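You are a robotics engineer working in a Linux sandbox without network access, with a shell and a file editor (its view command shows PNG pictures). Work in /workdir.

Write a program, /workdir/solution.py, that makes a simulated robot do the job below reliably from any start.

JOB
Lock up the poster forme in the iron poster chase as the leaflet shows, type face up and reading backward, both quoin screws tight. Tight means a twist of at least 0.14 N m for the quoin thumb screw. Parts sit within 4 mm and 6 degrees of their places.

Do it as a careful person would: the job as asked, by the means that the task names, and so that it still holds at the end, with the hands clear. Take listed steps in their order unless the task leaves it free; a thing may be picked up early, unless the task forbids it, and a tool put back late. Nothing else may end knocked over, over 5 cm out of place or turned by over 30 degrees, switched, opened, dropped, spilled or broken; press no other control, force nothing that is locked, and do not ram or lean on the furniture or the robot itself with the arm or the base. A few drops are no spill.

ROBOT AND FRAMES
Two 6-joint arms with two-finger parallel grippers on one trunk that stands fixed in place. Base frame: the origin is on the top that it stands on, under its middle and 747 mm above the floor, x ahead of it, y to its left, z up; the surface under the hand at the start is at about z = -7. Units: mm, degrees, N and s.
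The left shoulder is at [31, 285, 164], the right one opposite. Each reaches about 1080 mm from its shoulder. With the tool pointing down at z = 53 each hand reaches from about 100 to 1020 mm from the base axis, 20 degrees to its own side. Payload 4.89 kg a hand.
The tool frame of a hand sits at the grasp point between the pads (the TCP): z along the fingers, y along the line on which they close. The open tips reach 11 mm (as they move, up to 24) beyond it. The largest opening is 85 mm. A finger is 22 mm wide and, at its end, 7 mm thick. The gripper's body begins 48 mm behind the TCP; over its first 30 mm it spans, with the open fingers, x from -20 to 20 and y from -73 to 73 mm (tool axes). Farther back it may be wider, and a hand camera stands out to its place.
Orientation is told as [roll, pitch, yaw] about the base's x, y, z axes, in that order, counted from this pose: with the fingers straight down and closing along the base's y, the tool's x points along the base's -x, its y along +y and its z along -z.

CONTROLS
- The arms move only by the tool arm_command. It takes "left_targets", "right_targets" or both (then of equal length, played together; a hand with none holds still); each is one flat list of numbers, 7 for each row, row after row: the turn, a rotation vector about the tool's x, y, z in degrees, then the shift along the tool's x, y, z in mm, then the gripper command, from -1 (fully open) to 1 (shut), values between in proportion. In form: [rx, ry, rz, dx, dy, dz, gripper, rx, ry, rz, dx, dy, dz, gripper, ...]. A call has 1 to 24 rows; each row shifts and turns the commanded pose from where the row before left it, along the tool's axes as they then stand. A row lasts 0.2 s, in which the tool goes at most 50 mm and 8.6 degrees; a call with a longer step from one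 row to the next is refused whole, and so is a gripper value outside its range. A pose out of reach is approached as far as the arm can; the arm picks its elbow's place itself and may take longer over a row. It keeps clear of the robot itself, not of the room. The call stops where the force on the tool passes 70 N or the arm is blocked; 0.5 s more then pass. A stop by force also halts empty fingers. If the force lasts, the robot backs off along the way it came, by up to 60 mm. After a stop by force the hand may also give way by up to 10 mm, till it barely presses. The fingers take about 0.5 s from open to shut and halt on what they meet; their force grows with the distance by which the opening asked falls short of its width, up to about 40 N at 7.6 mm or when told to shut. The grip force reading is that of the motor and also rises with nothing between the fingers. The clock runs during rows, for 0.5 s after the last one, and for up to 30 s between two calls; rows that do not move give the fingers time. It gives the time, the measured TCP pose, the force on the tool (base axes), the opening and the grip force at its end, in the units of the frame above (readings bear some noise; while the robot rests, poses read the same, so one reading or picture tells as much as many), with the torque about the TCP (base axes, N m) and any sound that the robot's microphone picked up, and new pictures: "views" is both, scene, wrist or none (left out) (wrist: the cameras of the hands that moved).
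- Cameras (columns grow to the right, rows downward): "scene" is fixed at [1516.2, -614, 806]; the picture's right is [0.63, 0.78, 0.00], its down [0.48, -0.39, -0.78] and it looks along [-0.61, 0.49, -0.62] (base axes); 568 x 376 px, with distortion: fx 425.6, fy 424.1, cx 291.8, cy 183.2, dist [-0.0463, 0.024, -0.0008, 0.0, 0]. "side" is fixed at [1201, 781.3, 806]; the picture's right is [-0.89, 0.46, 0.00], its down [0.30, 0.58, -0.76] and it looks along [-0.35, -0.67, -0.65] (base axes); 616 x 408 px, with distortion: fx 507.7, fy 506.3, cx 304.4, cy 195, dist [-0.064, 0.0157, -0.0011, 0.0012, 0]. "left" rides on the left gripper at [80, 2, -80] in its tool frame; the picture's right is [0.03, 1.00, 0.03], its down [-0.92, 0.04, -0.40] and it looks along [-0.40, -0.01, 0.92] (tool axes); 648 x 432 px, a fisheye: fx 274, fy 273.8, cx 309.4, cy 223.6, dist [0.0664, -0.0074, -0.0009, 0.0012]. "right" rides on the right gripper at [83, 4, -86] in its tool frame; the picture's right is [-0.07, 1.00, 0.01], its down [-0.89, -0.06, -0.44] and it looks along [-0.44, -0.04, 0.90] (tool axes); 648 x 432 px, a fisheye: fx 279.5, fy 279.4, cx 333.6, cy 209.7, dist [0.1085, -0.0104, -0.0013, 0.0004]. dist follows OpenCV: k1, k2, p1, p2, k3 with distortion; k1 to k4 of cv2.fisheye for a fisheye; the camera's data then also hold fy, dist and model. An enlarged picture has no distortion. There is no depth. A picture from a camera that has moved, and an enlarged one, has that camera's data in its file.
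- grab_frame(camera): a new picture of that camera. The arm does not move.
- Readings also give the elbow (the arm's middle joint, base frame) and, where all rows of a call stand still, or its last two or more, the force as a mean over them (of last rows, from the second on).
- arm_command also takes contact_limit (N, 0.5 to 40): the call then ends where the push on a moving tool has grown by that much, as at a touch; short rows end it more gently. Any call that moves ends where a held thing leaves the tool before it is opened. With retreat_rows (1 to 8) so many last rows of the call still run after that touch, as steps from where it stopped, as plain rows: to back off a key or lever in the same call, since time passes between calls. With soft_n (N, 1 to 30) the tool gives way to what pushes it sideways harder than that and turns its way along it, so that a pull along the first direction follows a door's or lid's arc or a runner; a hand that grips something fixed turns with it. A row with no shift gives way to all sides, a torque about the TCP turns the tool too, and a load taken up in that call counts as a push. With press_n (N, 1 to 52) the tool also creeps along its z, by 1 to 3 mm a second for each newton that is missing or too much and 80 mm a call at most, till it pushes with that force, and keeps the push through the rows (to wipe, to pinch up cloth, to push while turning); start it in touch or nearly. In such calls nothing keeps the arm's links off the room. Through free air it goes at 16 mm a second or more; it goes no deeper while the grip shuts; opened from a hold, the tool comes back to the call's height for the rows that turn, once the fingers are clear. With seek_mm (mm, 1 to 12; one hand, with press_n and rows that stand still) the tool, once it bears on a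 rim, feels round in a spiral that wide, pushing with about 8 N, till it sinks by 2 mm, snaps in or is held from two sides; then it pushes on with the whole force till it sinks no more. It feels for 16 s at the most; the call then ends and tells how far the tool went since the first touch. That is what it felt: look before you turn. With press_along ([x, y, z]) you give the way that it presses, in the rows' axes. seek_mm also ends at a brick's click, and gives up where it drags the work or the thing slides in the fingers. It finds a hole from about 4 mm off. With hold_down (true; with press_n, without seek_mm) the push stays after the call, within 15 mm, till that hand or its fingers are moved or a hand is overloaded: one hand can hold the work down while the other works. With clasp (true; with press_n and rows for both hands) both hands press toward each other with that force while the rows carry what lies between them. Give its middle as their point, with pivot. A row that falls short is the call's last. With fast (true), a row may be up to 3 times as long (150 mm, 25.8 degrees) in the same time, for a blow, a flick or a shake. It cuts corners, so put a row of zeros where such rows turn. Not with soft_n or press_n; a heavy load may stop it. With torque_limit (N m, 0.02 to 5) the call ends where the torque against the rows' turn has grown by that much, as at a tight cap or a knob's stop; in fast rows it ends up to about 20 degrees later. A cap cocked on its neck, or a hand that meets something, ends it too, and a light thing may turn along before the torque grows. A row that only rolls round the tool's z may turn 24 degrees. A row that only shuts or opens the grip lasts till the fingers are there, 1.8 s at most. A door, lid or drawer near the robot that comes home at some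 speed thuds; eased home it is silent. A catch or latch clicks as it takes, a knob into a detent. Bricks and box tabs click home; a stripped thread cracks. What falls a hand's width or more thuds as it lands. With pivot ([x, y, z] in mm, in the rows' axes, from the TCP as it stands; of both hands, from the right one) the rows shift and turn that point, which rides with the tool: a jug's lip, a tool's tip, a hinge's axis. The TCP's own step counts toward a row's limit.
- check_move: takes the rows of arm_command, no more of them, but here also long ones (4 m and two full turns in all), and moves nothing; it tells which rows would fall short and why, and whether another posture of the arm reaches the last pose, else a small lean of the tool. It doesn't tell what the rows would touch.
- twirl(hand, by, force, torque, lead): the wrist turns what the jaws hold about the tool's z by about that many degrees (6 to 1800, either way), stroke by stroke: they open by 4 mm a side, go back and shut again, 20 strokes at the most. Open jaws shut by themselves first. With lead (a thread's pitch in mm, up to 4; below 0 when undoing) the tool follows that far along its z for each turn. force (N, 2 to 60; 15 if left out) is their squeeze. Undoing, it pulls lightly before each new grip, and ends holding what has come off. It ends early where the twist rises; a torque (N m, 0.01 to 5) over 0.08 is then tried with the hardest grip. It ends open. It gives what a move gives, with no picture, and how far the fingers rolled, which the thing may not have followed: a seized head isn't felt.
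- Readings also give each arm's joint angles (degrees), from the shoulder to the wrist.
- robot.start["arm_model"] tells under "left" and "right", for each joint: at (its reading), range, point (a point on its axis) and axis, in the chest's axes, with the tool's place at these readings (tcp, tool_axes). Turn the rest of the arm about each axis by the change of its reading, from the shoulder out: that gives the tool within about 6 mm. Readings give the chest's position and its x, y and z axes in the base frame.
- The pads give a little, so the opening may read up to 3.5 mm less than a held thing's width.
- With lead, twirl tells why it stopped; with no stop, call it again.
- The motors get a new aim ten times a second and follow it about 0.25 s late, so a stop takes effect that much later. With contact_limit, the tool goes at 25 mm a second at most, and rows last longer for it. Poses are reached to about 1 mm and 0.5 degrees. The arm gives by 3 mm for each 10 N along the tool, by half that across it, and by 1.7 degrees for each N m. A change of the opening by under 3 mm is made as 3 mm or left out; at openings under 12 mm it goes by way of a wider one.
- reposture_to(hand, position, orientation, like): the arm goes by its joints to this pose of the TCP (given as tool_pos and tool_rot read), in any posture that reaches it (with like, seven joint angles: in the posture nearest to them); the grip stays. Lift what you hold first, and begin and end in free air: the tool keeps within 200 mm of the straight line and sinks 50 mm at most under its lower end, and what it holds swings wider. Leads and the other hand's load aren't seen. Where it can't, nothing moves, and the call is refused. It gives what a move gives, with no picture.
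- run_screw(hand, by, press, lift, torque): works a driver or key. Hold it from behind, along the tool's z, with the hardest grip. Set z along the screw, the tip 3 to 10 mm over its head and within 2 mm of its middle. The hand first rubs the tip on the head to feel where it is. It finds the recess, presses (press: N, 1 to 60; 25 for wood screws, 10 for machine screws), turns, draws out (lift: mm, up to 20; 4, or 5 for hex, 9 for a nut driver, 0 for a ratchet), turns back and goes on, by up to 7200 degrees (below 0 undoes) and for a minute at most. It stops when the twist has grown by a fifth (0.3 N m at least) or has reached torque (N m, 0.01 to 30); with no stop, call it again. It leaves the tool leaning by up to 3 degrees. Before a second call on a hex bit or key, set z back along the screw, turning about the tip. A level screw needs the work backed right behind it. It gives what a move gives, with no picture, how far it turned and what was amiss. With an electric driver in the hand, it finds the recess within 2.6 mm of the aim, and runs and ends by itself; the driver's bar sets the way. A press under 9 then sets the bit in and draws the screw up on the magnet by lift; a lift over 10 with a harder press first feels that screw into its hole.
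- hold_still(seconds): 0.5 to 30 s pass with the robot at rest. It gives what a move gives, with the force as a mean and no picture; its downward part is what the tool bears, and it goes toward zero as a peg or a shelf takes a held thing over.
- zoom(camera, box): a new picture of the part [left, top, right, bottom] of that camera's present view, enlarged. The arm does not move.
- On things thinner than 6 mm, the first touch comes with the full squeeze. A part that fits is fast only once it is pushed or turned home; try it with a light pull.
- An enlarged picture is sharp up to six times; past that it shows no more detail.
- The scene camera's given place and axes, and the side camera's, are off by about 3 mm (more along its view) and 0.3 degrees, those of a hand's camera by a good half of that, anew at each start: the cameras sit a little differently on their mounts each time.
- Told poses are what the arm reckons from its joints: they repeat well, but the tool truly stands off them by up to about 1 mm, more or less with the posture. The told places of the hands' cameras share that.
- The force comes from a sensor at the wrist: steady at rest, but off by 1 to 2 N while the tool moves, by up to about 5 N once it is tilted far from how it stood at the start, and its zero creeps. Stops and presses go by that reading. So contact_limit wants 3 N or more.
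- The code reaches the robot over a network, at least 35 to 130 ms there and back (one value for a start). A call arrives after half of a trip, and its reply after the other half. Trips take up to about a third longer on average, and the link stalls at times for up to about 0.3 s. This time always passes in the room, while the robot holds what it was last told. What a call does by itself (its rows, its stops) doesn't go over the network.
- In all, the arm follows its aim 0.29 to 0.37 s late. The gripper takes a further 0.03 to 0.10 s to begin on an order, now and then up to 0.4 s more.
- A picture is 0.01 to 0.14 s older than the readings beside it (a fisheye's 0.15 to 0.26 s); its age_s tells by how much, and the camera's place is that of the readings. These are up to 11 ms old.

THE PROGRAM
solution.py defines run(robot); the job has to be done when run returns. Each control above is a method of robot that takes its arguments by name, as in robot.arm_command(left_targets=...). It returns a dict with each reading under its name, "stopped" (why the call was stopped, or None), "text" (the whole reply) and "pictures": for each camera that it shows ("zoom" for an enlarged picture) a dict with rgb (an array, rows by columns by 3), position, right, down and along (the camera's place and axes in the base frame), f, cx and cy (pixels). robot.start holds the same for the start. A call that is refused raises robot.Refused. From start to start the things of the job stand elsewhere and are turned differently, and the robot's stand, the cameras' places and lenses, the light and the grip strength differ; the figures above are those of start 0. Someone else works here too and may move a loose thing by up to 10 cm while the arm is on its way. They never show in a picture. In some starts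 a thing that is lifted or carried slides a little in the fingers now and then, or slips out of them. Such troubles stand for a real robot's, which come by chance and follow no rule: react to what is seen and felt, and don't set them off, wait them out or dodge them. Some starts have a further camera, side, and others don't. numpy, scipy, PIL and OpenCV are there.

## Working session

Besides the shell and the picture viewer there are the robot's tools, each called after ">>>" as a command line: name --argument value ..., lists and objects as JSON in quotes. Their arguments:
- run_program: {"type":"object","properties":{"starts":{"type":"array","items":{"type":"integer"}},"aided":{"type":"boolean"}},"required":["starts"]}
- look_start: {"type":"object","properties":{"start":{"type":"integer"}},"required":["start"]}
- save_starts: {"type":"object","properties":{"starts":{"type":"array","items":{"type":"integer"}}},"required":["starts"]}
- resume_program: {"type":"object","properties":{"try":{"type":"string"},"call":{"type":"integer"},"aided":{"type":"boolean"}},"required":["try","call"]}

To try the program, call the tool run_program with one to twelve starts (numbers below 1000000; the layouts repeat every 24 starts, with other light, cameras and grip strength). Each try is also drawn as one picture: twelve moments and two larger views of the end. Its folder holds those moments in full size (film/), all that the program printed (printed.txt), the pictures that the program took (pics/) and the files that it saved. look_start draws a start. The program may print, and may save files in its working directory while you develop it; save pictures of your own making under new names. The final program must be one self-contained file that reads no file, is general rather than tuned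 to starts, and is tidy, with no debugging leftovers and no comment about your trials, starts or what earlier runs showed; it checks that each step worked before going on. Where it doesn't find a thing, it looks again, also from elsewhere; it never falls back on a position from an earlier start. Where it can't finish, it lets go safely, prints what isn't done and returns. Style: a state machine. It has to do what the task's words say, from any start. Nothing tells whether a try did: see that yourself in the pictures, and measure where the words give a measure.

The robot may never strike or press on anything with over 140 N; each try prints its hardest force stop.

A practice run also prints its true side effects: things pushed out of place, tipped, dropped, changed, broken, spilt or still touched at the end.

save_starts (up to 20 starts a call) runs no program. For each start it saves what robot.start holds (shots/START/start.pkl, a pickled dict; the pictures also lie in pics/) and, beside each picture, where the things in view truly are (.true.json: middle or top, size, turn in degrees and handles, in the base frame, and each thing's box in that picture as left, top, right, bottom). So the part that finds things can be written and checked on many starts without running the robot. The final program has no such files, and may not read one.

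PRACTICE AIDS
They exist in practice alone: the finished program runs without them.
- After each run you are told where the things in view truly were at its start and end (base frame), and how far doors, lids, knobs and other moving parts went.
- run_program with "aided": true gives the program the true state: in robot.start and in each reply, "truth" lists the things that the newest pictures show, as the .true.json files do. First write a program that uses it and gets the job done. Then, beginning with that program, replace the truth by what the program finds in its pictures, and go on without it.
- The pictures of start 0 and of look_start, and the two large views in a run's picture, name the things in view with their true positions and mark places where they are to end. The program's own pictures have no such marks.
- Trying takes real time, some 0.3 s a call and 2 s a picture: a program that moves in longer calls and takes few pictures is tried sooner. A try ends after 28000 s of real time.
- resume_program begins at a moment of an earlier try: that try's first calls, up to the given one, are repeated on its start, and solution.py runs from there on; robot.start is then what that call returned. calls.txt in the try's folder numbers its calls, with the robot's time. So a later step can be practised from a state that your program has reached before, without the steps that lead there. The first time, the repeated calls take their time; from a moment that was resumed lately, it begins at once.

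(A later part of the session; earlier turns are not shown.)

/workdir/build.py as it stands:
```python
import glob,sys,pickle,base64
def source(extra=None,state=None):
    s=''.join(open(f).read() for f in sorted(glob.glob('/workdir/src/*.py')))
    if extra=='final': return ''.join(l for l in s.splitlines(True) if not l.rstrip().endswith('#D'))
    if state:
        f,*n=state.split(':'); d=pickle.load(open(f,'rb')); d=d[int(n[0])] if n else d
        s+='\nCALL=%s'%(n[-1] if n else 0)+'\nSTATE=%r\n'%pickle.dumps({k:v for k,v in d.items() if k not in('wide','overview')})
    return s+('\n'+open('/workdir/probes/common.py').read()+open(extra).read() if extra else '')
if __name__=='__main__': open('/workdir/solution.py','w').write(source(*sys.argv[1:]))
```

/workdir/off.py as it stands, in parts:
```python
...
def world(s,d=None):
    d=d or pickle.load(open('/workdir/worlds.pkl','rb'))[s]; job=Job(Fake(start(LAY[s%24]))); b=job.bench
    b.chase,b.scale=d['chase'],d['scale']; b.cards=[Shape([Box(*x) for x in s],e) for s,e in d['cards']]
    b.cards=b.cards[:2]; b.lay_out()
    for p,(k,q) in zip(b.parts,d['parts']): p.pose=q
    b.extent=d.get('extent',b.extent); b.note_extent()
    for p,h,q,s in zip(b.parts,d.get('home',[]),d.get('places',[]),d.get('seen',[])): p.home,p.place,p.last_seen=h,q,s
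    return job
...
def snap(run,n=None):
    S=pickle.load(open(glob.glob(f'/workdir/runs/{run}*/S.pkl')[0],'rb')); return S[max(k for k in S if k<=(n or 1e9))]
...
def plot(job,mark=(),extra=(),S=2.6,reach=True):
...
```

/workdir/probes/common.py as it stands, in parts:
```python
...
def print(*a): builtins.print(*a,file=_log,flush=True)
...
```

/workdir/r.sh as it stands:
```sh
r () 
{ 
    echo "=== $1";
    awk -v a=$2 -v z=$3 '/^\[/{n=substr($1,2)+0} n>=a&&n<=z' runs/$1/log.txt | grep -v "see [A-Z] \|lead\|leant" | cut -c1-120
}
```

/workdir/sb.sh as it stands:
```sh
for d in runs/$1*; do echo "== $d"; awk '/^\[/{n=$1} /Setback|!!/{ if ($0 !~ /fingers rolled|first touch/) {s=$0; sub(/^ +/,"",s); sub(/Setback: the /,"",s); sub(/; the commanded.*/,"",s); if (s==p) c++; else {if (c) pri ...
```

>>> run_program --starts '[256,271,248,250,251,252,253,258,260,262,263,259]'

```text
start 256: the program ran to its end; ended at 1743 s after 939 calls; force stops 0; side effects: none; picture: runs/044_start256/film.png
truly, at the start (base frame, mm): poster letter p middle [824.0, -277.0, 9.0], turned -179.0 degrees; poster letter r middle [665.0, -299.0, 9.0], turned -157.0 degrees; poster letter i middle [1027.0, -257.0, 9.0], turned -24.0 degrees; poster letter n middle [579.0, -42.0, 9.0], turned -110.0 degrees; poster letter t middle [835.0, -383.0, 9.0], turned 115.0 degrees; poster letter s middle [792.0, -209.0, 9.0], turned 20.0 degrees; poster letter a middle [906.0, -450.0, 9.0], turned -7.0 degrees; poster letter l middle [922.0, -209.0, 9.0], turned 169.0 degrees; poster letter e middle [672.0, -379.0, 9.0], turned 4.0 degrees; beech furniture stick middle [951.0, 117.0, 5.0], turned 51.0 degrees; beech furniture stick middle [778.0, 199.0, 5.0],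 turned 54.0 degrees; brass rule middle [702.0, 464.0, 9.0], turned -121.0 degrees; red side stick middle [680.0, 201.0, 5.0], turned 95.0 degrees; steel quoin middle [997.0, 372.0, 9.0], turned -35.0 degrees; steel quoin middle [742.0, -524.0, 9.0], turned 4.0 degrees; quoin thumb screw middle [876.0, 278.0, 11.0], turned -5.0 degrees
truly, at the end (base frame, mm): poster letter p middle [724.0, 14.0, 20.0], turned 89.0 degrees; poster letter r middle [724.0, -16.0, 20.0], turned 89.0 degrees; poster letter i middle [724.0, -39.0, 20.0], turned 89.0 degrees; poster letter n middle [724.0, -62.0, 20.0], turned 89.0 degrees; poster letter t middle [723.0, -92.0, 20.0], turned 89.0 degrees; poster letter s middle [784.0, 11.0, 20.0], turned 89.0 degrees; poster letter a middle [783.0, -25.0, 20.0], turned 89.0 degrees; poster letter l middle [783.0, -59.0, 20.0], turned 89.0 degrees; poster letter e middle [782.0, -91.0, 20.0], turned 89.0 degrees; beech furniture stick middle [815.0, -40.0, 17.0], turned -91.0 degrees; beech furniture stick middle [692.0, -38.0, 17.0], turned -91.0 degrees; brass rule middle [754.0, -39.0, 20.0], turned 89.0 degrees; red side stick middle [765.0, 36.0, 17.0], turned -1.0 degrees; steel quoin middle [765.0, 54.0, 21.0], turned -1.0 degrees; steel quoin middle [834.0, -40.0, 21.0], turned 88.0 degrees; quoin thumb screw middle [765.0, 54.0, 32.0], turned -136.0 degrees
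locked {1: 2}

start 271: the program ran to its end; ended at 2389 s after 1139 calls; force stops 0; side effects: none; picture: runs/044_start271/film.png
truly, at the start (base frame, mm): poster letter p middle [968.0, -447.0, 3.0], turned 77.0 degrees; poster letter r middle [892.0, -274.0, 3.0], turned 71.0 degrees; poster letter i middle [940.0, -205.0, 3.0], turned 146.0 degrees; poster letter n middle [795.0, -358.0, 3.0], turned -83.0 degrees; poster letter t middle [756.0, -434.0, 3.0], turned -68.0 degrees; poster letter s middle [733.0, -304.0, 3.0], turned 141.0 degrees; poster letter a middle [853.0, -526.0, 3.0], turned 74.0 degrees; poster letter l middle [974.0, -358.0, 3.0], turned -88.0 degrees; poster letter e middle [901.0, -380.0, 3.0], turned -95.0 degrees; beech furniture stick middle [971.0, 286.0, -1.0], turned -156.0 degrees; beech furniture stick middle [722.0, -510.0, -1.0], turned -16.0 degrees; brass rule middle [849.0, 136.0, 3.0], turned -82.0 degrees; red side stick middle [864.0, 431.0, -1.0], turned 165.0 degrees; steel quoin middle [1052.0, -31.0, 3.0], turned 27.0 degrees; steel quoin middle [707.0, 149.0, 3.0], turned 92.0 degrees; quoin thumb screw middle [908.0, 224.0, 4.0], turned -166.0 degrees
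truly, at the end (base frame, mm): poster letter p middle [751.0, -49.0, 14.0], turned 86.0 degrees; poster letter r middle [749.0, -78.0, 14.0], turned 86.0 degrees; poster letter i middle [747.0, -101.0, 14.0], turned -94.0 degrees; poster letter n middle [745.0, -125.0, 14.0], turned 86.0 degrees; poster letter t middle [743.0, -154.0, 14.0], turned 86.0 degrees; poster letter s middle [810.0, -57.0, 14.0], turned 86.0 degrees; poster letter a middle [807.0, -92.0, 14.0], turned 86.0 degrees; poster letter l middle [804.0, -125.0, 14.0], turned 86.0 degrees; poster letter e middle [802.0, -156.0, 14.0], turned 86.0 degrees; beech furniture stick middle [837.0, -108.0, 11.0], turned -94.0 degrees; beech furniture stick middle [716.0, -99.0, 11.0], turned 86.0 degrees; brass rule middle [777.0, -103.0, 14.0], turned -94.0 degrees; red side stick middle [792.0, -29.0, 11.0], turned 175.0 degrees; steel quoin middle [856.0, -110.0, 14.0], turned 84.0 degrees; steel quoin middle [795.0, -12.0, 14.0], turned 175.0 degrees; quoin thumb screw middle [856.0, -110.0, 25.0], turned 75.0 degrees
locked {7: 2, 10: 2, 13: 10}

start 248: the program ran to its end; ended at 1941 s after 1058 calls; force stops 0; side effects: none; picture: runs/044_start248/film.png
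truly, at the start (base frame, mm): poster letter p middle [949.0, -258.0, 5.0], turned 172.0 degrees; poster letter r middle [715.0, -261.0, 5.0], turned 31.0 degrees; poster letter i middle [813.0, -298.0, 5.0], turned -108.0 degrees; poster letter n middle [952.0, 9.0, 5.0], turned 62.0 degrees; poster letter t middle [1020.0, -399.0, 5.0], turned 84.0 degrees; poster letter s middle [1009.0, -181.0, 5.0], turned 135.0 degrees; poster letter a middle [790.0, -235.0, 5.0], turned 157.0 degrees; poster letter l middle [875.0, -359.0, 5.0], turned 96.0 degrees; poster letter e middle [713.0, -396.0, 5.0], turned -179.0 degrees; beech furniture stick middle [757.0, 209.0, 1.0], turned -99.0 degrees; beech furniture stick middle [803.0, 231.0, 1.0], turned 93.0 degrees; brass rule middle [874.0, -509.0, 5.0], turned 169.0 degrees; red side stick middle [686.0, 190.0, 1.0], turned 101.0 degrees; steel quoin middle [986.0, 186.0, 5.0], turned 151.0 degrees; steel quoin middle [967.0, 321.0, 5.0], turned 32.0 degrees; quoin thumb screw middle [765.0, 482.0, 7.0], turned -37.0 degrees
truly, at the end (base frame, mm): poster letter p middle [736.0, 10.0, 16.0], turned 92.0 degrees; poster letter r middle [737.0, -20.0, 16.0], turned 92.0 degrees; poster letter i middle [737.0, -43.0, 16.0], turned -88.0 degrees; poster letter n middle [738.0, -67.0, 16.0], turned 92.0 degrees; poster letter t middle [739.0, -96.0, 16.0], turned 92.0 degrees; poster letter s middle [795.0, 10.0, 16.0], turned 92.0 degrees; poster letter a middle [796.0, -26.0, 16.0], turned 92.0 degrees; poster letter l middle [798.0, -60.0, 16.0], turned 92.0 degrees; poster letter e middle [799.0, -92.0, 16.0], turned 92.0 degrees; beech furniture stick middle [829.0, -39.0, 13.0], turned 92.0 degrees; beech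 furniture stick middle [705.0, -44.0, 13.0], turned 92.0 degrees; brass rule middle [767.0, -42.0, 16.0], turned -88.0 degrees; red side stick middle [776.0, 35.0, 13.0], turned -179.0 degrees; steel quoin middle [773.0, 52.0, 17.0], turned -179.0 degrees; steel quoin middle [848.0, -39.0, 17.0], turned 91.0 degrees; quoin thumb screw middle [848.0, -39.0, 28.0], turned 94.0 degrees
locked {1: 3, 7: 2}

start 250: the program ran to its end; ended at 1537 s after 827 calls; force stops 0; side effects: wf head on the floor; picture: runs/044_start250/film.png
truly, at the start (base frame, mm): poster letter p middle [740.0, -526.0, 10.0], turned -71.0 degrees; poster letter r middle [637.0, -303.0, 10.0], turned 91.0 degrees; poster letter i middle [668.0, -374.0, 10.0], turned 61.0 degrees; poster letter n middle [743.0, -316.0, 10.0], turned -91.0 degrees; poster letter t middle [805.0, -429.0, 10.0], turned -1.0 degrees; poster letter s middle [654.0, -198.0, 10.0], turned -92.0 degrees; poster letter a middle [729.0, -230.0, 10.0], turned -137.0 degrees; poster letter l middle [965.0, -206.0, 10.0], turned -2.0 degrees; poster letter e middle [639.0, -487.0, 10.0], turned -88.0 degrees; beech furniture stick middle [843.0, 476.0, 6.0], turned -32.0 degrees; beech furniture stick middle [759.0, 185.0, 6.0], turned 82.0 degrees; brass rule middle [988.0, 16.0, 10.0], turned 65.0 degrees; red side stick middle [688.0, 224.0, 6.0], turned 75.0 degrees; steel quoin middle [960.0, 206.0, 10.0], turned 24.0 degrees; steel quoin middle [889.0, -432.0, 10.0], turned 100.0 degrees; quoin thumb screw middle [926.0, 58.0, 11.0], turned -29.0 degrees
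truly, at the end (base frame, mm): poster letter p middle [711.0, 6.0, 22.0], turned 83.0 degrees; poster letter r middle [707.0, -27.0, 22.0], turned 83.0 degrees; poster letter i middle [704.0, -52.0, 22.0], turned 83.0 degrees; poster letter n middle [701.0, -78.0, 22.0], turned 83.0 degrees; poster letter t middle [697.0, -111.0, 22.0], turned 83.0 degrees; poster letter s middle [776.0, -5.0, 22.0], turned 83.0 degrees; poster letter a middle [771.0, -44.0, 22.0], turned 83.0 degrees; poster letter l middle [768.0, -82.0, 22.0], turned 83.0 degrees; poster letter e middle [764.0, -116.0, 22.0], turned 83.0 degrees; beech furniture stick middle [708.0, 816.0, -734.0], turned -60.0 degrees; beech furniture stick middle [669.0, -47.0, 18.0], turned 83.0 degrees; brass rule middle [737.0, -56.0, 22.0], turned -97.0 degrees; red side stick middle [777.0, 196.0, 6.0], turned 53.0 degrees; steel quoin middle [877.0, 161.0, 10.0], turned -52.0 degrees; steel quoin middle [889.0, -432.0, 10.0], turned 100.0 degrees; quoin thumb screw middle [926.0, 58.0, 11.0], turned -29.0 degrees
Not done: the beech stick is not in its place {1: 7, 5: 2, 11: 25}

start 251: the program ran to its end; ended at 2142 s after 1056 calls; force stops 0; side effects: none; picture: runs/044_start251/film.png
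truly, at the start (base frame, mm): poster letter p middle [683.0, -612.0, 2.0], turned 57.0 degrees; poster letter r middle [849.0, -420.0, 2.0], turned 150.0 degrees; poster letter i middle [1073.0, -326.0, 2.0], turned -16.0 degrees; poster letter n middle [748.0, -485.0, 2.0], turned 90.0 degrees; poster letter t middle [819.0, -314.0, 2.0], turned 170.0 degrees; poster letter s middle [952.0, -126.0, 2.0], turned -137.0 degrees; poster letter a middle [943.0, -360.0, 2.0], turned 74.0 degrees; poster letter l middle [985.0, -197.0, 2.0], turned 78.0 degrees; poster letter e middle [734.0, -380.0, 2.0], turned 144.0 degrees; beech furniture stick middle [920.0, 368.0, -1.0], turned -126.0 degrees; beech furniture stick middle [957.0, 56.0, -1.0], turned -160.0 degrees; brass rule middle [797.0, 117.0, 2.0], turned 89.0 degrees; red side stick middle [737.0, 248.0, -1.0], turned -84.0 degrees; steel quoin middle [946.0, 179.0, 3.0], turned -24.0 degrees; steel quoin middle [871.0, -531.0, 3.0], turned 173.0 degrees; quoin thumb screw middle [743.0, 84.0, 4.0], turned 124.0 degrees
truly, at the end (base frame, mm): poster letter p middle [743.0, -77.0, 14.0], turned 89.0 degrees; poster letter r middle [742.0, -107.0, 14.0], turned 89.0 degrees; poster letter i middle [741.0, -130.0, 14.0], turned 89.0 degrees; poster letter n middle [740.0, -154.0, 14.0], turned 88.0 degrees; poster letter t middle [739.0, -185.0, 14.0], turned 88.0 degrees; poster letter s middle [803.0, -82.0, 14.0], turned 88.0 degrees; poster letter a middle [802.0, -118.0, 14.0], turned 88.0 degrees; poster letter l middle [801.0, -153.0, 14.0], turned 88.0 degrees; poster letter e middle [800.0, -185.0, 14.0], turned 88.0 degrees; beech furniture stick middle [708.0, -130.0, 10.0], turned 88.0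 degrees; beech furniture stick middle [834.0, -134.0, 10.0], turned -92.0 degrees; brass rule middle [771.0, -131.0, 14.0], turned 88.0 degrees; red side stick middle [784.0, -55.0, 10.0], turned 177.0 degrees; steel quoin middle [786.0, -38.0, 14.0], turned -3.0 degrees; steel quoin middle [853.0, -135.0, 14.0], turned -93.0 degrees; quoin thumb screw middle [853.0, -135.0, 26.0], turned -25.0 degrees
locked {1: 3, 12: 2}

start 252: the program ran to its end; ended at 2060 s after 1103 calls; force stops 0; side effects: none; picture: runs/044_start252/film.png
truly, at the start (base frame, mm): poster letter p middle [682.0, -135.0, 5.0], turned -136.0 degrees; poster letter r middle [966.0, -191.0, 5.0], turned 152.0 degrees; poster letter i middle [770.0, -132.0, 5.0], turned 114.0 degrees; poster letter n middle [861.0, -150.0, 5.0], turned -114.0 degrees; poster letter t middle [953.0, 109.0, 5.0], turned -97.0 degrees; poster letter s middle [757.0, -335.0, 5.0], turned 77.0 degrees; poster letter a middle [686.0, -328.0, 5.0], turned -164.0 degrees; poster letter l middle [780.0, -238.0, 5.0], turned 35.0 degrees; poster letter e middle [1046.0, -245.0, 5.0], turned 8.0 degrees; beech furniture stick middle [814.0, 559.0, 1.0], turned -10.0 degrees; beech furniture stick middle [771.0, 251.0, 1.0], turned 29.0 degrees; brass rule middle [952.0, 12.0, 5.0], turned 123.0 degrees; red side stick middle [727.0, -469.0, 1.0], turned 141.0 degrees; steel quoin middle [970.0, 271.0, 5.0], turned -107.0 degrees; steel quoin middle [690.0, 278.0, 5.0], turned 75.0 degrees; quoin thumb screw middle [692.0, 422.0, 6.0], turned 94.0 degrees
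truly, at the end (base frame, mm): poster letter p middle [728.0, 58.0, 17.0], turned 88.0 degrees; poster letter r middle [727.0, 26.0, 17.0], turned 88.0 degrees; poster letter i middle [726.0, 2.0, 17.0], turned -92.0 degrees; poster letter n middle [725.0, -24.0, 17.0], turned 88.0 degrees; poster letter t middle [724.0, -56.0, 17.0], turned 88.0 degrees; poster letter s middle [791.0, 54.0, 17.0], turned 88.0 degrees; poster letter a middle [790.0, 15.0, 17.0], turned 88.0 degrees; poster letter l middle [789.0, -21.0, 17.0], turned 88.0 degrees; poster letter e middle [788.0, -55.0, 17.0], turned 88.0 degrees; beech furniture stick middle [824.0, -1.0, 13.0], turned -92.0 degrees; beech furniture stick middle [691.0, 3.0, 13.0], turned 88.0 degrees; brass rule middle [758.0, 1.0, 17.0], turned -92.0 degrees; red side stick middle [771.0, 81.0, 13.0], turned 178.0 degrees; steel quoin middle [844.0, -2.0, 17.0], turned -93.0 degrees; steel quoin middle [772.0, 101.0, 17.0], turned -3.0 degrees; quoin thumb screw middle [844.0, -2.0, 29.0], turned -10.0 degrees
locked {1: 3, 12: 2, 16: 5}

start 253: the program ran to its end; ended at 1990 s after 1033 calls; force stops 0; side effects: none; picture: runs/044_start253/film.png
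truly, at the start (base frame, mm): poster letter p middle [855.0, -563.0, 7.0], turned 129.0 degrees; poster letter r middle [741.0, -281.0, 7.0], turned 124.0 degrees; poster letter i middle [672.0, -278.0, 7.0], turned 166.0 degrees; poster letter n middle [880.0, -357.0, 7.0], turned 96.0 degrees; poster letter t middle [952.0, -412.0, 7.0], turned -13.0 degrees; poster letter s middle [814.0, -236.0, 7.0], turned -6.0 degrees; poster letter a middle [951.0, -171.0, 7.0], turned -148.0 degrees; poster letter l middle [923.0, -285.0, 7.0], turned -49.0 degrees; poster letter e middle [973.0, -66.0, 7.0], turned -44.0 degrees; beech furniture stick middle [702.0, 409.0, 4.0], turned -93.0 degrees; beech furniture stick middle [698.0, 212.0, 4.0], turned 102.0 degrees; brass rule middle [932.0, 432.0, 7.0], turned -76.0 degrees; red side stick middle [1028.0, 105.0, 4.0], turned -70.0 degrees; steel quoin middle [874.0, 214.0, 8.0], turned 88.0 degrees; steel quoin middle [773.0, -433.0, 8.0], turned -170.0 degrees; quoin thumb screw middle [741.0, 104.0, 9.0], turned -145.0 degrees
truly, at the end (base frame, mm): poster letter p middle [736.0, 2.0, 19.0], turned 91.0 degrees; poster letter r middle [737.0, -29.0, 19.0], turned 91.0 degrees; poster letter i middle [738.0, -53.0, 19.0], turned 91.0 degrees; poster letter n middle [738.0, -77.0, 19.0], turned 91.0 degrees; poster letter t middle [739.0, -108.0, 19.0], turned 91.0 degrees; poster letter s middle [798.0, 1.0, 19.0], turned 91.0 degrees; poster letter a middle [799.0, -36.0, 19.0], turned 91.0 degrees; poster letter l middle [800.0, -72.0, 19.0], turned 91.0 degrees; poster letter e middle [801.0, -105.0, 19.0], turned 91.0 degrees; beech furniture stick middle [704.0, -53.0, 16.0], turned -89.0 degrees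; beech furniture stick middle [833.0, -50.0, 16.0], turned 91.0 degrees; brass rule middle [769.0, -52.0, 19.0], turned 91.0 degrees; red side stick middle [777.0, 27.0, 16.0], turned -179.0 degrees; steel quoin middle [778.0, 46.0, 20.0], turned -180.0 degrees; steel quoin middle [853.0, -50.0, 20.0], turned 90.0 degrees; quoin thumb screw middle [778.0, 46.0, 31.0], turned 90.0 degrees
locked {7: 4, 11: 2, 12: 2}

start 258: the program ran to its end; ended at 1749 s after 995 calls; force stops 0; side effects: none; picture: runs/044_start258/film.png
truly, at the start (base frame, mm): poster letter p middle [917.0, -360.0, 5.0], turned -31.0 degrees; poster letter r middle [807.0, -342.0, 5.0], turned -51.0 degrees; poster letter i middle [941.0, -430.0, 5.0], turned 170.0 degrees; poster letter n middle [888.0, -281.0, 5.0], turned 83.0 degrees; poster letter t middle [721.0, -510.0, 5.0], turned -58.0 degrees; poster letter s middle [731.0, -262.0, 5.0], turned -150.0 degrees; poster letter a middle [801.0, -244.0, 5.0], turned -21.0 degrees; poster letter l middle [949.0, -127.0, 5.0], turned -20.0 degrees; poster letter e middle [663.0, -269.0, 5.0], turned -86.0 degrees; beech furniture stick middle [747.0, 184.0, 2.0], turned 77.0 degrees; beech furniture stick middle [901.0, 87.0, 2.0], turned -83.0 degrees; brass rule middle [808.0, 209.0, 5.0], turned 101.0 degrees; red side stick middle [704.0, 214.0, 2.0], turned 86.0 degrees; steel quoin middle [830.0, 515.0, 6.0], turned 159.0 degrees; steel quoin middle [807.0, -164.0, 6.0], turned -18.0 degrees; quoin thumb screw middle [963.0, 68.0, 7.0], turned -157.0 degrees
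truly, at the end (base frame, mm): poster letter p middle [735.0, 33.0, 17.0], turned 87.0 degrees; poster letter r middle [733.0, 4.0, 17.0], turned 87.0 degrees; poster letter i middle [732.0, -19.0, 17.0], turned -93.0 degrees; poster letter n middle [731.0, -42.0, 17.0], turned 87.0 degrees; poster letter t middle [729.0, -71.0, 17.0], turned 87.0 degrees; poster letter s middle [793.0, 27.0, 17.0], turned 86.0 degrees; poster letter a middle [791.0, -8.0, 17.0], turned 86.0 degrees; poster letter l middle [789.0, -42.0, 17.0], turned 86.0 degrees; poster letter e middle [787.0, -72.0, 17.0], turned 86.0 degrees; beech furniture stick middle [701.0, -17.0, 13.0], turned 87.0 degrees; beech furniture stick middle [821.0, -24.0, 13.0], turned -94.0 degrees; brass rule middle [761.0, -20.0, 17.0], turned -94.0 degrees; red side stick middle [775.0, 53.0, 13.0], turned -4.0 degrees; steel quoin middle [776.0, 71.0, 17.0], turned -4.0 degrees; steel quoin middle [840.0, -25.0, 17.0], turned 85.0 degrees; quoin thumb screw middle [776.0, 71.0, 28.0], turned 113.0 degrees
locked {7: 3}

start 260: the program ran to its end; ended at 2286 s after 1169 calls; force stops 0; side effects: none; picture: runs/044_start260/film.png
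truly, at the start (base frame, mm): poster letter p middle [877.0, -322.0, 11.0], turned 139.0 degrees; poster letter r middle [1031.0, -125.0, 11.0], turned -119.0 degrees; poster letter i middle [663.0, -343.0, 11.0], turned 45.0 degrees; poster letter n middle [861.0, -214.0, 11.0], turned 106.0 degrees; poster letter t middle [766.0, -175.0, 11.0], turned -3.0 degrees; poster letter s middle [681.0, -229.0, 11.0], turned -125.0 degrees; poster letter a middle [994.0, -47.0, 11.0], turned 98.0 degrees; poster letter l middle [801.0, -340.0, 11.0], turned -162.0 degrees; poster letter e middle [798.0, -269.0, 11.0], turned -95.0 degrees; beech furniture stick middle [840.0, 215.0, 7.0], turned 84.0 degrees; beech furniture stick middle [1015.0, 272.0, 7.0], turned -148.0 degrees; brass rule middle [959.0, 137.0, 11.0], turned -62.0 degrees; red side stick middle [785.0, 234.0, 7.0], turned 78.0 degrees; steel quoin middle [889.0, 533.0, 11.0], turned 10.0 degrees; steel quoin middle [862.0, -452.0, 11.0], turned 7.0 degrees; quoin thumb screw middle [942.0, 370.0, 13.0], turned -128.0 degrees
truly, at the end (base frame, mm): poster letter p middle [748.0, 40.0, 22.0], turned 85.0 degrees; poster letter r middle [746.0, 10.0, 22.0], turned 85.0 degrees; poster letter i middle [744.0, -13.0, 22.0], turned 85.0 degrees; poster letter n middle [742.0, -37.0, 22.0], turned 85.0 degrees; poster letter t middle [739.0, -67.0, 22.0], turned 85.0 degrees; poster letter s middle [808.0, 33.0, 22.0], turned 85.0 degrees; poster letter a middle [805.0, -4.0, 22.0], turned 85.0 degrees; poster letter l middle [802.0, -38.0, 22.0], turned 85.0 degrees; poster letter e middle [799.0, -70.0, 22.0], turned 85.0 degrees; beech furniture stick middle [711.0, -10.0, 19.0], turned -95.0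 degrees; beech furniture stick middle [836.0, -21.0, 19.0], turned -95.0 degrees; brass rule middle [774.0, -15.0, 22.0], turned -95.0 degrees; red side stick middle [791.0, 60.0, 19.0], turned -5.0 degrees; steel quoin middle [793.0, 78.0, 23.0], turned -6.0 degrees; steel quoin middle [855.0, -22.0, 23.0], turned 84.0 degrees; quoin thumb screw middle [855.0, -22.0, 34.0], turned 40.0 degrees
locked {1: 4, 7: 5, 13: 2}

start 262: the program ran to its end; ended at 2006 s after 1044 calls; force stops 0; side effects: none; picture: runs/044_start262/film.png
truly, at the start (base frame, mm): poster letter p middle [1009.0, -109.0, 7.0], turned -154.0 degrees; poster letter r middle [700.0, -276.0, 7.0], turned 16.0 degrees; poster letter i middle [752.0, -514.0, 7.0], turned -174.0 degrees; poster letter n middle [901.0, -358.0, 7.0], turned -112.0 degrees; poster letter t middle [967.0, -513.0, 7.0], turned 166.0 degrees; poster letter s middle [1011.0, -255.0, 7.0], turned 79.0 degrees; poster letter a middle [798.0, -268.0, 7.0], turned 75.0 degrees; poster letter l middle [962.0, -378.0, 7.0], turned 4.0 degrees; poster letter e middle [993.0, -192.0, 7.0], turned -18.0 degrees; beech furniture stick middle [842.0, 139.0, 3.0], turned -92.0 degrees; beech furniture stick middle [682.0, 134.0, 3.0], turned -89.0 degrees; brass rule middle [1027.0, 299.0, 7.0], turned -75.0 degrees; red side stick middle [742.0, 189.0, 3.0], turned -105.0 degrees; steel quoin middle [790.0, 434.0, 7.0], turned 144.0 degrees; steel quoin middle [808.0, -407.0, 7.0], turned -69.0 degrees; quoin thumb screw middle [872.0, 245.0, 9.0], turned 167.0 degrees
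truly, at the end (base frame, mm): poster letter p middle [758.0, -49.0, 18.0], turned 92.0 degrees; poster letter r middle [759.0, -78.0, 18.0], turned 92.0 degrees; poster letter i middle [759.0, -101.0, 18.0], turned -88.0 degrees; poster letter n middle [760.0, -124.0, 18.0], turned 92.0 degrees; poster letter t middle [761.0, -154.0, 18.0], turned 92.0 degrees; poster letter s middle [816.0, -50.0, 18.0], turned 92.0 degrees; poster letter a middle [818.0, -85.0, 18.0], turned 92.0 degrees; poster letter l middle [819.0, -119.0, 18.0], turned 92.0 degrees; poster letter e middle [820.0, -150.0, 18.0], turned 92.0 degrees; beech furniture stick middle [728.0, -102.0, 15.0], turned 92.0 degrees; beech furniture stick middle [850.0, -98.0, 15.0], turned 92.0 degrees; brass rule middle [789.0, -100.0, 18.0], turned -88.0 degrees; red side stick middle [797.0, -24.0, 15.0], turned 1.0 degrees; steel quoin middle [797.0, -7.0, 19.0], turned -179.0 degrees; steel quoin middle [869.0, -98.0, 19.0], turned 91.0 degrees; quoin thumb screw middle [797.0, -7.0, 30.0], turned -110.0 degrees
locked {0: 3, 1: 4, 6: 2, 16: 3}

start 263: the program ran to its end; ended at 2079 s after 1123 calls; force stops 0; side effects: none; picture: runs/044_start263/film.png
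truly, at the start (base frame, mm): poster letter p middle [929.0, -56.0, 11.0], turned -112.0 degrees; poster letter r middle [792.0, -218.0, 11.0], turned 49.0 degrees; poster letter i middle [897.0, -371.0, 11.0], turned -94.0 degrees; poster letter n middle [866.0, -193.0, 11.0], turned -80.0 degrees; poster letter t middle [702.0, -509.0, 11.0], turned -91.0 degrees; poster letter s middle [870.0, -527.0, 11.0], turned 31.0 degrees; poster letter a middle [683.0, -242.0, 11.0], turned 24.0 degrees; poster letter l middle [752.0, -284.0, 11.0], turned 61.0 degrees; poster letter e middle [907.0, -276.0, 11.0], turned -78.0 degrees; beech furniture stick middle [1001.0, 111.0, 8.0], turned 109.0 degrees; beech furniture stick middle [777.0, 182.0, 8.0], turned 76.0 degrees; brass rule middle [736.0, 425.0, 11.0], turned 91.0 degrees; red side stick middle [685.0, 215.0, 8.0], turned -94.0 degrees; steel quoin middle [866.0, 154.0, 12.0], turned 84.0 degrees; steel quoin middle [686.0, -376.0, 12.0], turned -5.0 degrees; quoin thumb screw middle [895.0, 48.0, 13.0], turned 143.0 degrees
truly, at the end (base frame, mm): poster letter p middle [723.0, -1.0, 24.0], turned 87.0 degrees; poster letter r middle [721.0, -32.0, 24.0], turned 87.0 degrees; poster letter i middle [719.0, -56.0, 24.0], turned -93.0 degrees; poster letter n middle [718.0, -81.0, 24.0], turned 87.0 degrees; poster letter t middle [716.0, -113.0, 24.0], turned 87.0 degrees; poster letter s middle [785.0, -6.0, 24.0], turned 87.0 degrees; poster letter a middle [783.0, -45.0, 24.0], turned 87.0 degrees; poster letter l middle [781.0, -81.0, 24.0], turned 87.0 degrees; poster letter e middle [779.0, -114.0, 24.0], turned 87.0 degrees; beech furniture stick middle [816.0, -62.0, 20.0], turned 87.0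 degrees; beech furniture stick middle [686.0, -54.0, 20.0], turned 87.0 degrees; brass rule middle [751.0, -58.0, 24.0], turned 87.0 degrees; red side stick middle [766.0, 21.0, 20.0], turned 177.0 degrees; steel quoin middle [768.0, 40.0, 24.0], turned -4.0 degrees; steel quoin middle [836.0, -63.0, 24.0], turned 86.0 degrees; quoin thumb screw middle [836.0, -63.0, 36.0], turned 72.0 degrees
locked {1: 3, 7: 3}

start 259: the program ran to its end; ended at 1681 s after 862 calls; force stops 0; side effects: none; picture: runs/044_start259/film.png
truly, at the start (base frame, mm): poster letter p middle [850.0, -323.0, 10.0], turned 176.0 degrees; poster letter r middle [963.0, -278.0, 10.0], turned 92.0 degrees; poster letter i middle [1048.0, -323.0, 10.0], turned 135.0 degrees; poster letter n middle [682.0, -490.0, 10.0], turned 88.0 degrees; poster letter t middle [674.0, -243.0, 10.0], turned 89.0 degrees; poster letter s middle [703.0, -352.0, 10.0], turned -12.0 degrees; poster letter a middle [760.0, -290.0, 10.0], turned 32.0 degrees; poster letter l middle [794.0, -390.0, 10.0], turned -146.0 degrees; poster letter e middle [645.0, -375.0, 10.0], turned 6.0 degrees; beech furniture stick middle [1009.0, 251.0, 6.0], turned -153.0 degrees; beech furniture stick middle [948.0, -8.0, 6.0], turned 40.0 degrees; brass rule middle [728.0, 154.0, 10.0], turned -92.0 degrees; red side stick middle [866.0, -550.0, 6.0], turned 51.0 degrees; steel quoin middle [826.0, 114.0, 10.0], turned 104.0 degrees; steel quoin middle [902.0, -156.0, 10.0], turned -106.0 degrees; quoin thumb screw middle [674.0, 131.0, 11.0], turned -165.0 degrees
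truly, at the end (base frame, mm): poster letter p middle [719.0, -70.0, 21.0], turned 88.0 degrees; poster letter r middle [718.0, -100.0, 21.0], turned 88.0 degrees; poster letter i middle [717.0, -124.0, 21.0], turned -92.0 degrees; poster letter n middle [716.0, -148.0, 21.0], turned 88.0 degrees; poster letter t middle [715.0, -178.0, 21.0], turned 88.0 degrees; poster letter s middle [779.0, -75.0, 21.0], turned 88.0 degrees; poster letter a middle [778.0, -111.0, 21.0], turned 88.0 degrees; poster letter l middle [777.0, -146.0, 21.0], turned 88.0 degrees; poster letter e middle [775.0, -178.0, 21.0], turned 88.0 degrees; beech furniture stick middle [810.0, -127.0, 18.0], turned -92.0 degrees; beech furniture stick middle [684.0, -123.0, 18.0], turned 88.0 degrees; brass rule middle [747.0, -125.0, 21.0], turned -92.0 degrees; red side stick middle [761.0, -48.0, 18.0], turned -2.0 degrees; steel quoin middle [761.0, -30.0, 22.0], turned 177.0 degrees; steel quoin middle [830.0, -128.0, 22.0], turned -93.0 degrees; quoin thumb screw middle [830.0, -128.0, 33.0], turned 50.0 degrees
locked {}
```

```bash
cd /workdir && export OMP_NUM_THREADS=1 OPENBLAS_NUM_THREADS=1; bash sb.sh 044 | grep -v '^$'; source r.sh; r 044_start250 640 760 | grep -v "see "
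```

```text
== runs/044_start248
== runs/044_start250
[93] rule is not where it was.
[118] !! 119 stopped in row 5 (left hand): the held thing left the tool
[118] beech stick has slipped out of the jaws.
[203] Setback: something is in the way of the quoin.
[412] !! 425 stopped in row 6 (right hand): the held thing left the tool
[412] letter P has slipped out of the jaws.
[536] letter L is not where it was.
[648] beech stick is not where it was.
[651] beech stick was not found. x2
[760] beech stick is not where it was.
[778] beech stick was not found.
== runs/044_start251
[761] side stick is not where it was.
== runs/044_start252
[734] !! 746 stopped in row 11 (right hand): the held thing left the tool
[734] side stick has slipped out of the jaws.
[894] !! 905 stopped in row 5 (left hand): the held thing left the tool
[894] screw has slipped out of the jaws.
[939] !! 951 stopped in row 7 (left hand): the held thing left the tool
[939] screw has slipped out of the jaws.
== runs/044_start253
[349] !! 361 stopped in row 16 (left hand): the held thing left the tool
[349] beech stick has slipped out of the jaws.
[733] !! 745 stopped in row 9 (left hand): the held thing left the tool
[733] side stick has slipped out of the jaws.
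== runs/044_start256
[275] letter I does not go down into the chase.
== runs/044_start258
[208] letter R is not where it was.
== runs/044_start259
== runs/044_start260
[121] side stick is not where it was.
[269] letter N does not lie as it was thought to.
[503] left arm has no room where it is to go. x2
[870] quoin does not go down into the chase.
== runs/044_start262
[81] beech stick is not where it was.
[284] right arm has no room where it is to go.
[490] Setback: there is no room round the rule.
[865] !! 875 stopped in row 3 (left hand): the held thing left the tool
[865] screw has slipped out of the jaws.
== runs/044_start263
[123] letter P is not where it was.
== runs/044_start271
[121] letter N does not lie as it was thought to.
[750] !! 760 stopped in row 3 (right hand): the held thing left the tool
[750] quoin has slipped out of the jaws.
[772] letter S was not found.
[842] letter S is not where it was.
=== 044_start250
[648] PLAN beech stick t 1108.3
  beech stick right 484 73 stage
Setback: the beech stick is not where it was.
[651] RECOVER beech stick t 1113.1
[651] SEARCH beech stick t 1113.1
  perches 0.48 0.49 0.54 0.62
  perches 0.34 0.34 0.34 0.37 0.38 0.44
Setback: the beech stick was not found.
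[696] RECOVER beech stick t 1222.7
[696] SEARCH beech stick t 1222.7
  perches 0.45 0.52 0.64 0.64 0.65 0.65
  perches 0.39 0.41 0.41 0.45 0.46 0.52
Setback: the beech stick was not found.
[743] RECOVER beech stick t 1337.5
[743] SEARCH beech stick t 1337.5
  found 615 -53 -3 83 1.00
[750] RAKE beech stick t 1351.0
  side stick left 0 0 rake
  grip 16.9 16.7 61.0 err -0.3 -0.2 0.1 F -4.3 -1.4 -2.4 lean 0
  hold 0.3 0.1 -0.2 r 0.1 -0.2 0.2 0.95 0.87 0.87 0.57 0.80
[760] RAKE None t 1386.5
  hold -1.2 -0.0 0.4 r 0.0 0.3 -0.0 0.96 0.89 0.88 0.52 0.84
Setback: the beech stick is not where it was.
```

```bash
cd /workdir && export OMP_NUM_THREADS=1 OPENBLAS_NUM_THREADS=1; source r.sh; r 044_start250 85 215; grep -E "^(10[5-9]|11[0-9]|12[0-2]) " runs/044_start250/calls2.txt | cut -c1-170
```

```text
=== 044_start250
[93] RAKE T t 190.1
  see rule 0.19 moved -1.5 7.3 -0.5 at 107.0 -239.3
Setback: the rule is not where it was.
[96] RECOVER T t 196.6
[97] SEARCH rule t 198.5
  see screw 0.83 moved -0.4 -0.5 0.0 at 30.2 -162.5
  found 999 79 -3 -115 1.00
[104] RAKE T t 210.8
  beech stick left -149 0 rake
  see beech stick 0.91 moved 0.0 0.7 0.0 at 540.4 25.1
  grip 18.0 18.0 49.8 err -0.4 0.1 0.4 F -0.9 -2.0 0.3 lean 0
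  hold -0.9 -0.2 0.9 r -0.0 0.5 0.1 0.93 0.86 0.86 0.56 0.81
[118] RAKE None t 247.2
  !! 119 stopped in row 5 (left hand): the held thing left the tool; the commanded pose is now the measured one
Setback: the beech stick has slipped out of the jaws.
[119] RECOVER None t 249.6
[119] SEARCH beech stick t 249.6
  see block 0.81 moved 0.2 -0.1 -0.1 at 
  perches 
  see screw 0.85 moved 0.5 -0.4 0.0 at 369.4 -43.1
  see block 0.81 moved 0.3 0.6 -0.1 at 
  see rule 0.87 moved 0.0 -0.1 0.1 at 163.5 -245.0
  see quoin 0.93 moved 0.1 -0.3 -0.1 at 284.8 -101.5
  see screw 0.88 moved -0.6 0.0 0.0 at 369.4 -42.6
  see screw 0.86 moved 0.3 0.1 0.0 at 30.3 -162.8
  see side stick 0.86 moved -0.1 0.5 0.2 at 93.0 -188.4
  see rule 0.85 moved -0.1 0.7 -0.3 at 164.2 -244.9
  see screw 0.88 moved -0.3 0.6 0.0 at 30.9 -162.4
  perches 0.40 0.42 0.42 0.42 0.43 0.72
  found 620 96 2 83 0.98
[146] RAKE T t 312.9
  side stick left 400 134 stage
  see side stick 0.83 moved 0.3 0.3 -0.1 at 92.8 -188.7
  grip 16.9 16.7 53.5 err 0.1 -0.8 -0.8 F -3.3 -1.4 -2.0 lean 0
  hold -0.2 -0.5 0.6 r -0.1 -0.1 0.4 0.95 0.87 0.87 0.53 0.59
  hold -0.3 -0.2 0.3 r 0.2 0.1 0.2 0.93 0.86 0.86 0.57 0.71
  lowered -0.3 off 0.3 -0.2 -0.3 F -3.3 -1.2 -2.2
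[163] RAKE T t 358.2
  side stick left -247 0 rake
  see side stick 0.86 moved 0.1 -0.1 -0.1 at 77.6 -170.9
  grip 16.9 16.7 62.5 err 0.0 0.6 -0.4 F -3.6 -1.3 -2.0 lean 0
  hold -0.1 0.0 -0.3 r 0.1 -0.4 0.3 0.94 0.86 0.86 0.55 0.80
[175] RAKE None t 381.4
  hold 0.5 0.2 -0.8 r -0.2 -0.2 0.1 0.95 0.86 0.85 0.62 0.79
  see rule 0.86 moved 0.7 -0.9 0.2 at 163.4 -245.6
  swept rule left side stick 42 80 err -0.1 -1.3 -1.9 to 952 90 -86
[187] SEARCH rule t 401.0
  see quoin 0.91 moved -0.0 0.4 0.1 at 285.2 -101.5
  see screw 0.83 moved 0.1 -0.2 0.0 at 30.7 -162.6
  found 953 86 -3 95 1.00
[193] RAKE None t 412.4
  hold 0.2 -0.5 0.2 r 0.3 -0.0 -0.0 0.94 0.85 0.85 0.49 0.46
  lowered -2.5 off -0.2 -0.4 -2.5 F -3.5 -1.1 -2.2
[203] RAKE T t 430.7
  quoin left 858 48 stage
  see quoin 0.84 moved 0.5 0.2 -0.1 at 285.5 -102.0
  grip 21.2 21.1 61.8 err -0.5 0.3 0.0 F -0.1 -0.3 1.2 lean 0
  hold 0.7 0.3 -2.2 r 0.5 -0.3 0.3 0.75 0.63 0.71 0.65 0.48
  hold -5.8 0.2 4.7 r 0.1 -8.9 -0.2 0.71 0.63 0.72 0.62 0.44
  lowered 14.6 off -0.3 -0.5 14.6 F -0.8 0.0 -3.5
Setback: something is in the way of the quoin.
105 right arm_command 415.3 -297.1 422.1 P -2 251 422 -0 -0 0 F 0.1 -0.1 -0.2 o 0.0 
106 left arm_command 780.6 505.2 81.8 P -31 489 82 29 45 -126 F -0.2 -2.1 0.8 o 53.3 
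107 left arm_command 779.9 515.6 63.7 P -32 489 64 29 45 -128 F -0.3 -2.3 0.0 o 53.3 
108 left arm_command 779.9 515.5 63.9 P -32 488 64 29 45 -128 F -0.4 -2.1 0.1 o 53.3 
110 left arm_command 778.3 515.8 45.7 P -32 487 46 29 45 -128 F -0.3 -1.9 0.1 o 36.3 
111 left arm_command 778.5 516.2 46.9 P -33 488 47 29 46 -128 F -0.5 -1.8 0.3 o 36.3 
112 left arm_command 779.0 515.3 45.8 P -32 487 46 29 45 -128 F -0.5 -1.5 0.6 o 36.3 
113 left arm_command 778.4 515.9 23.8 P -33 487 24 29 45 -128 F -0.7 -2.1 0.4 o 36.3 
114 left arm_command 778.4 516.0 23.7 P -33 487 24 29 45 -128 F -0.6 -2.0 0.3 o 21.1 
115 left arm_command 778.4 516.0 23.8 P -33 487 24 29 45 -128 F -0.9 -2.0 0.3 o 18.0 
116 left arm_command 778.4 516.1 63.6 P -33 487 64 29 45 -128 F 0.0 -1.8 -0.7 o 18.0 
117 left arm_command 778.5 516.2 63.4 P -33 487 63 29 45 -128 F 0.0 -1.8 -0.9 o 18.0 
119 left arm_command 864.2 525.5 112.6 P -29 579 113 30 41 -115 F -0.2 -1.3 0.0 o 8.7 stopped in row 5 (left hand): the held thing left the tool; the commanded pose is no
120 left arm_command 872.0 471.9 190.1 P -13 669 190 8 1 -166 F 0.0 -0.2 0.1 o 8.7 heard: thud
121 left arm_command 872.1 471.8 190.0 P -13 669 190 8 1 -166 F 0.3 0.0 0.2 o 8.7 
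```

```bash
cd /workdir && cat src/40_kinematics.py | sed -n 95,205p
```

```text
    def body(self, postures):
        """For each posture, the balls that fill the arm's upper and its lower half."""
        poses, wrist, out, aside = self.joints(postures)
        span = norm(wrist - self.shoulder) + OVERSHOOT
        rise = np.arcsin((wrist[:, 2] - self.shoulder[2]) / span)
        rise += np.arccos(np.clip((span ** 2 + UPPER_ARM ** 2 - FOREARM ** 2) / (2 * span * UPPER_ARM), -1, 1))
        elbow = self.shoulder + UPPER_ARM * (np.cos(rise)[:, None] * out + np.sin(rise)[:, None] * Z)
        shoulder = np.broadcast_to(self.shoulder, wrist.shape)

        def rod(start, end, radius, count):
            return np.insert(np.linspace(start, end, count, axis=1), 3, radius, -1)

        upper = [rod(shoulder - 120 * Z, shoulder, 65, 3), rod(shoulder + 70 * aside, shoulder + 155 * aside, 60, 3),
                 rod(shoulder + 138 * aside, elbow + 138 * aside, 54, 12),
                 rod(elbow + 25 * aside, elbow + 147 * aside, 56, 6)]
        second, third = wrist + WRIST_ASIDE * aside, poses[:, :3, 3] - TOOL_LENGTH * poses[:, :3, 2]
        lower = [rod(elbow + 7 * aside, wrist + 7 * aside, FOREARM_RADII, 24), rod(wrist - 20 * aside, second, 43, 6),
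                 rod(1.3 * second - 0.3 * third, third, [47, 45, 45, 45, 45], 5)]
        return np.hstack(upper), np.hstack(lower)


def placed_balls(poses, balls):
    centres = balls[:, :3] @ poses[:, :3, :3].transpose(0, 2, 1) + poses[:, None, :3, 3]
    return np.dstack([centres, np.broadcast_to(balls[:, 3], centres.shape[:2])])


@dataclass
class Space:
    """What one arm has to keep clear of: tall boxes, low boxes, the bench's top and the other arm."""
    linkage: Linkage
    tall: list
    low: list
    floor: float
    other: np.ndarray

    def arm_room(self, postures, opening=WIDE):
        """The least clearance of the arm and the gripper's body in each posture."""
        postures = np.reshape(postures, (-1, 6))
        possible, room = self.linkage.allows(postures), np.full(len(postures), -1e3)
        if possible.any():
            upper, lower = self.linkage.body(postures[possible])
            hand = placed_balls(self.linkage.poses(postures[possible]), hand_balls(opening))
            whole = np.hstack([upper[:, 8:], lower, hand])
            own = norm(hand[:, :, None, :3] - upper[:, None, :16, :3]) - hand[:, :, None, 3] - upper[:, None, :16, 3]
            rooms = [own.min((1, 2)) - 8, gaps(whole[:, ::2], self.other) - 30,
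                     (hand[..., 2] - hand[..., 3]).min(1) - self.floor]
            rooms += [(box.distance(whole[..., :3]) - whole[..., 3]).min(1) for box in self.tall]
            rooms += [(box.distance(hand[..., :3]) - hand[..., 3]).min(1) + 4 for box in self.low]
            room[possible] = np.min(rooms, 0)
        return room

    def tip_room(self, poses, boxes, spacing=11):
        """The least clearance, in each pose of the tool, of boxes that ride with it."""
        poses = np.reshape(poses, (-1, 4, 4))
        local = np.vstack([box.points(spacing) for box in boxes])
        points = placed_balls(poses, np.insert(local, 3, 0, 1))[..., :3]
        room = np.minimum(points[..., 2].min(1) - self.floor, 30)
        for box in (*self.tall, *self.low):
            near = box.distance(poses[:, :3, 3]) < norm(local).max() + 30
            if near.any():
                room[near] = np.minimum(room[near], box.distance(points[near]).min(1))
        return room

    def own_room(self, postures, boxes):
        """The least clearance, in each posture, of boxes that ride with the tool from the arm's upper half."""
        balls = np.insert(np.vstack([box.points(25) for box in boxes]), 3, 0, 1)
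        points, upper = placed_balls(self.linkage.poses(postures), balls), self.linkage.body(postures)[0]
        return (norm(points[:, :, None, :3] - upper[:, None, :12, :3]) - upper[:, None, :12, 3]).min((1, 2)) - 10

    def route(self, start, goal, opening, load, effort):
        """Postures that lead from one posture to another with room to spare, or None."""
        def room(postures):
            tips = self.tip_room(self.linkage.poses(postures), [*fingers(opening), *load])
            own = self.own_room(postures, load or fingers(opening)[::2])
            return np.column_stack([self.arm_room(postures, opening), tips, own])

        def leg(one, other):
            return np.linspace(one, other, int(norm((other - one) * EFFORT) / 12) + 2)

        wanted = np.minimum(room(np.array([start, goal])).min(0) - 1.5 * effort, np.array([18, 10, 20]) / effort ** 0.5)
        stops = [start, goal]
        for end, roll, (pull, lift) in itertools.product(
                (start, goal), (start[5], goal[5]), ((0, 0), (6, 25), (30, 70), (-70, 40), (90, 180), (190, 330))):
            stops.append([*(end[:5] + [0, -pull, lift, 0, 0]), roll])
        chance = np.random.default_rng()
        for spread in np.linspace(0.2, 1.5, 30 * effort):
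            stop = start + chance.random() * (goal - start) + spread * chance.normal(size=6) * [12, 110, 0, 6, 0, 30]
            stops.append(stop + [0, 0, spread * 250 * chance.random(), 0, 0, 0])
        for end, spread in itertools.product((start, goal), np.linspace(20, 130, 70 * (effort - 1))):
            stops.append(end + spread * (chance.normal(size=6) / EFFORT + [0, 0, 0.7, 0, 0, 0]))
        stops = np.array(stops)
        stops = stops[(room(stops) >= wanted).all(1)]
        costs, checked = (cdist(stops * EFFORT, stops * EFFORT) + 40) ** effort, set()
        for _ in range(300 * effort):
            before = dijkstra(costs, indices=0, return_predecessors=True)[1]
            if before[1] < 0:
                break
            chain = [(before[1], 1)]
            while chain[0][0]:
                chain.insert(0, (before[chain[0][0]], chain[0][0]))
            for one, other in chain:
                if (one, other) not in checked and (room(leg(stops[one], stops[other])) < wanted).any():
                    costs[one, other] = costs[other, one] = np.inf
                    break
                checked.add((one, other))
            else:
                return np.vstack([leg(stops[one], stops[other]) for one, other in chain])
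        return None
```

```bash
cd /workdir && export OMP_NUM_THREADS=1 OPENBLAS_NUM_THREADS=1; ls runs/044_start250/film | head -20; ls runs/044_start250/pics | awk -F_ '$1+0>=105 && $1+0<=135' | head; cat > t.py <<'E'
from off import *
job=world(250,snap('044_start250',104)); b=job.bench; print(b.extent,b.top)
im=plot(job,S=3.2,reach=False)
F=sorted(glob.glob('runs/044_start250/film/*'))
a=cv2.imread(F[0]); a=cv2.resize(a,(int(a.shape[1]*im.shape[0]*1.4/a.shape[0]),int(im.shape[0]*1.4))); im=cv2.resize(im,(int(im.shape[1]*1.4),a.shape[0]))
cv2.imwrite('v/a.png',np.hstack([im,a]))
E
python t.py
```

```text
00_0s.png
01_49s.png
02_95s.png
03_166s.png
04_242s.png
05_358s.png
06_559s.png
07_765s.png
08_998s.png
09_1164s.png
10_1378s.png
11_1537s.png
112_zoom.json
112_zoom.png
115_zoom.json
115_zoom.png
121_zoom.json
121_zoom.png
125_zoom.json
125_zoom.png
131_zoom.json
131_zoom.png
[[ 386.2 -549.1]
 [1036.5  522.8]] -2.702740917079449
```

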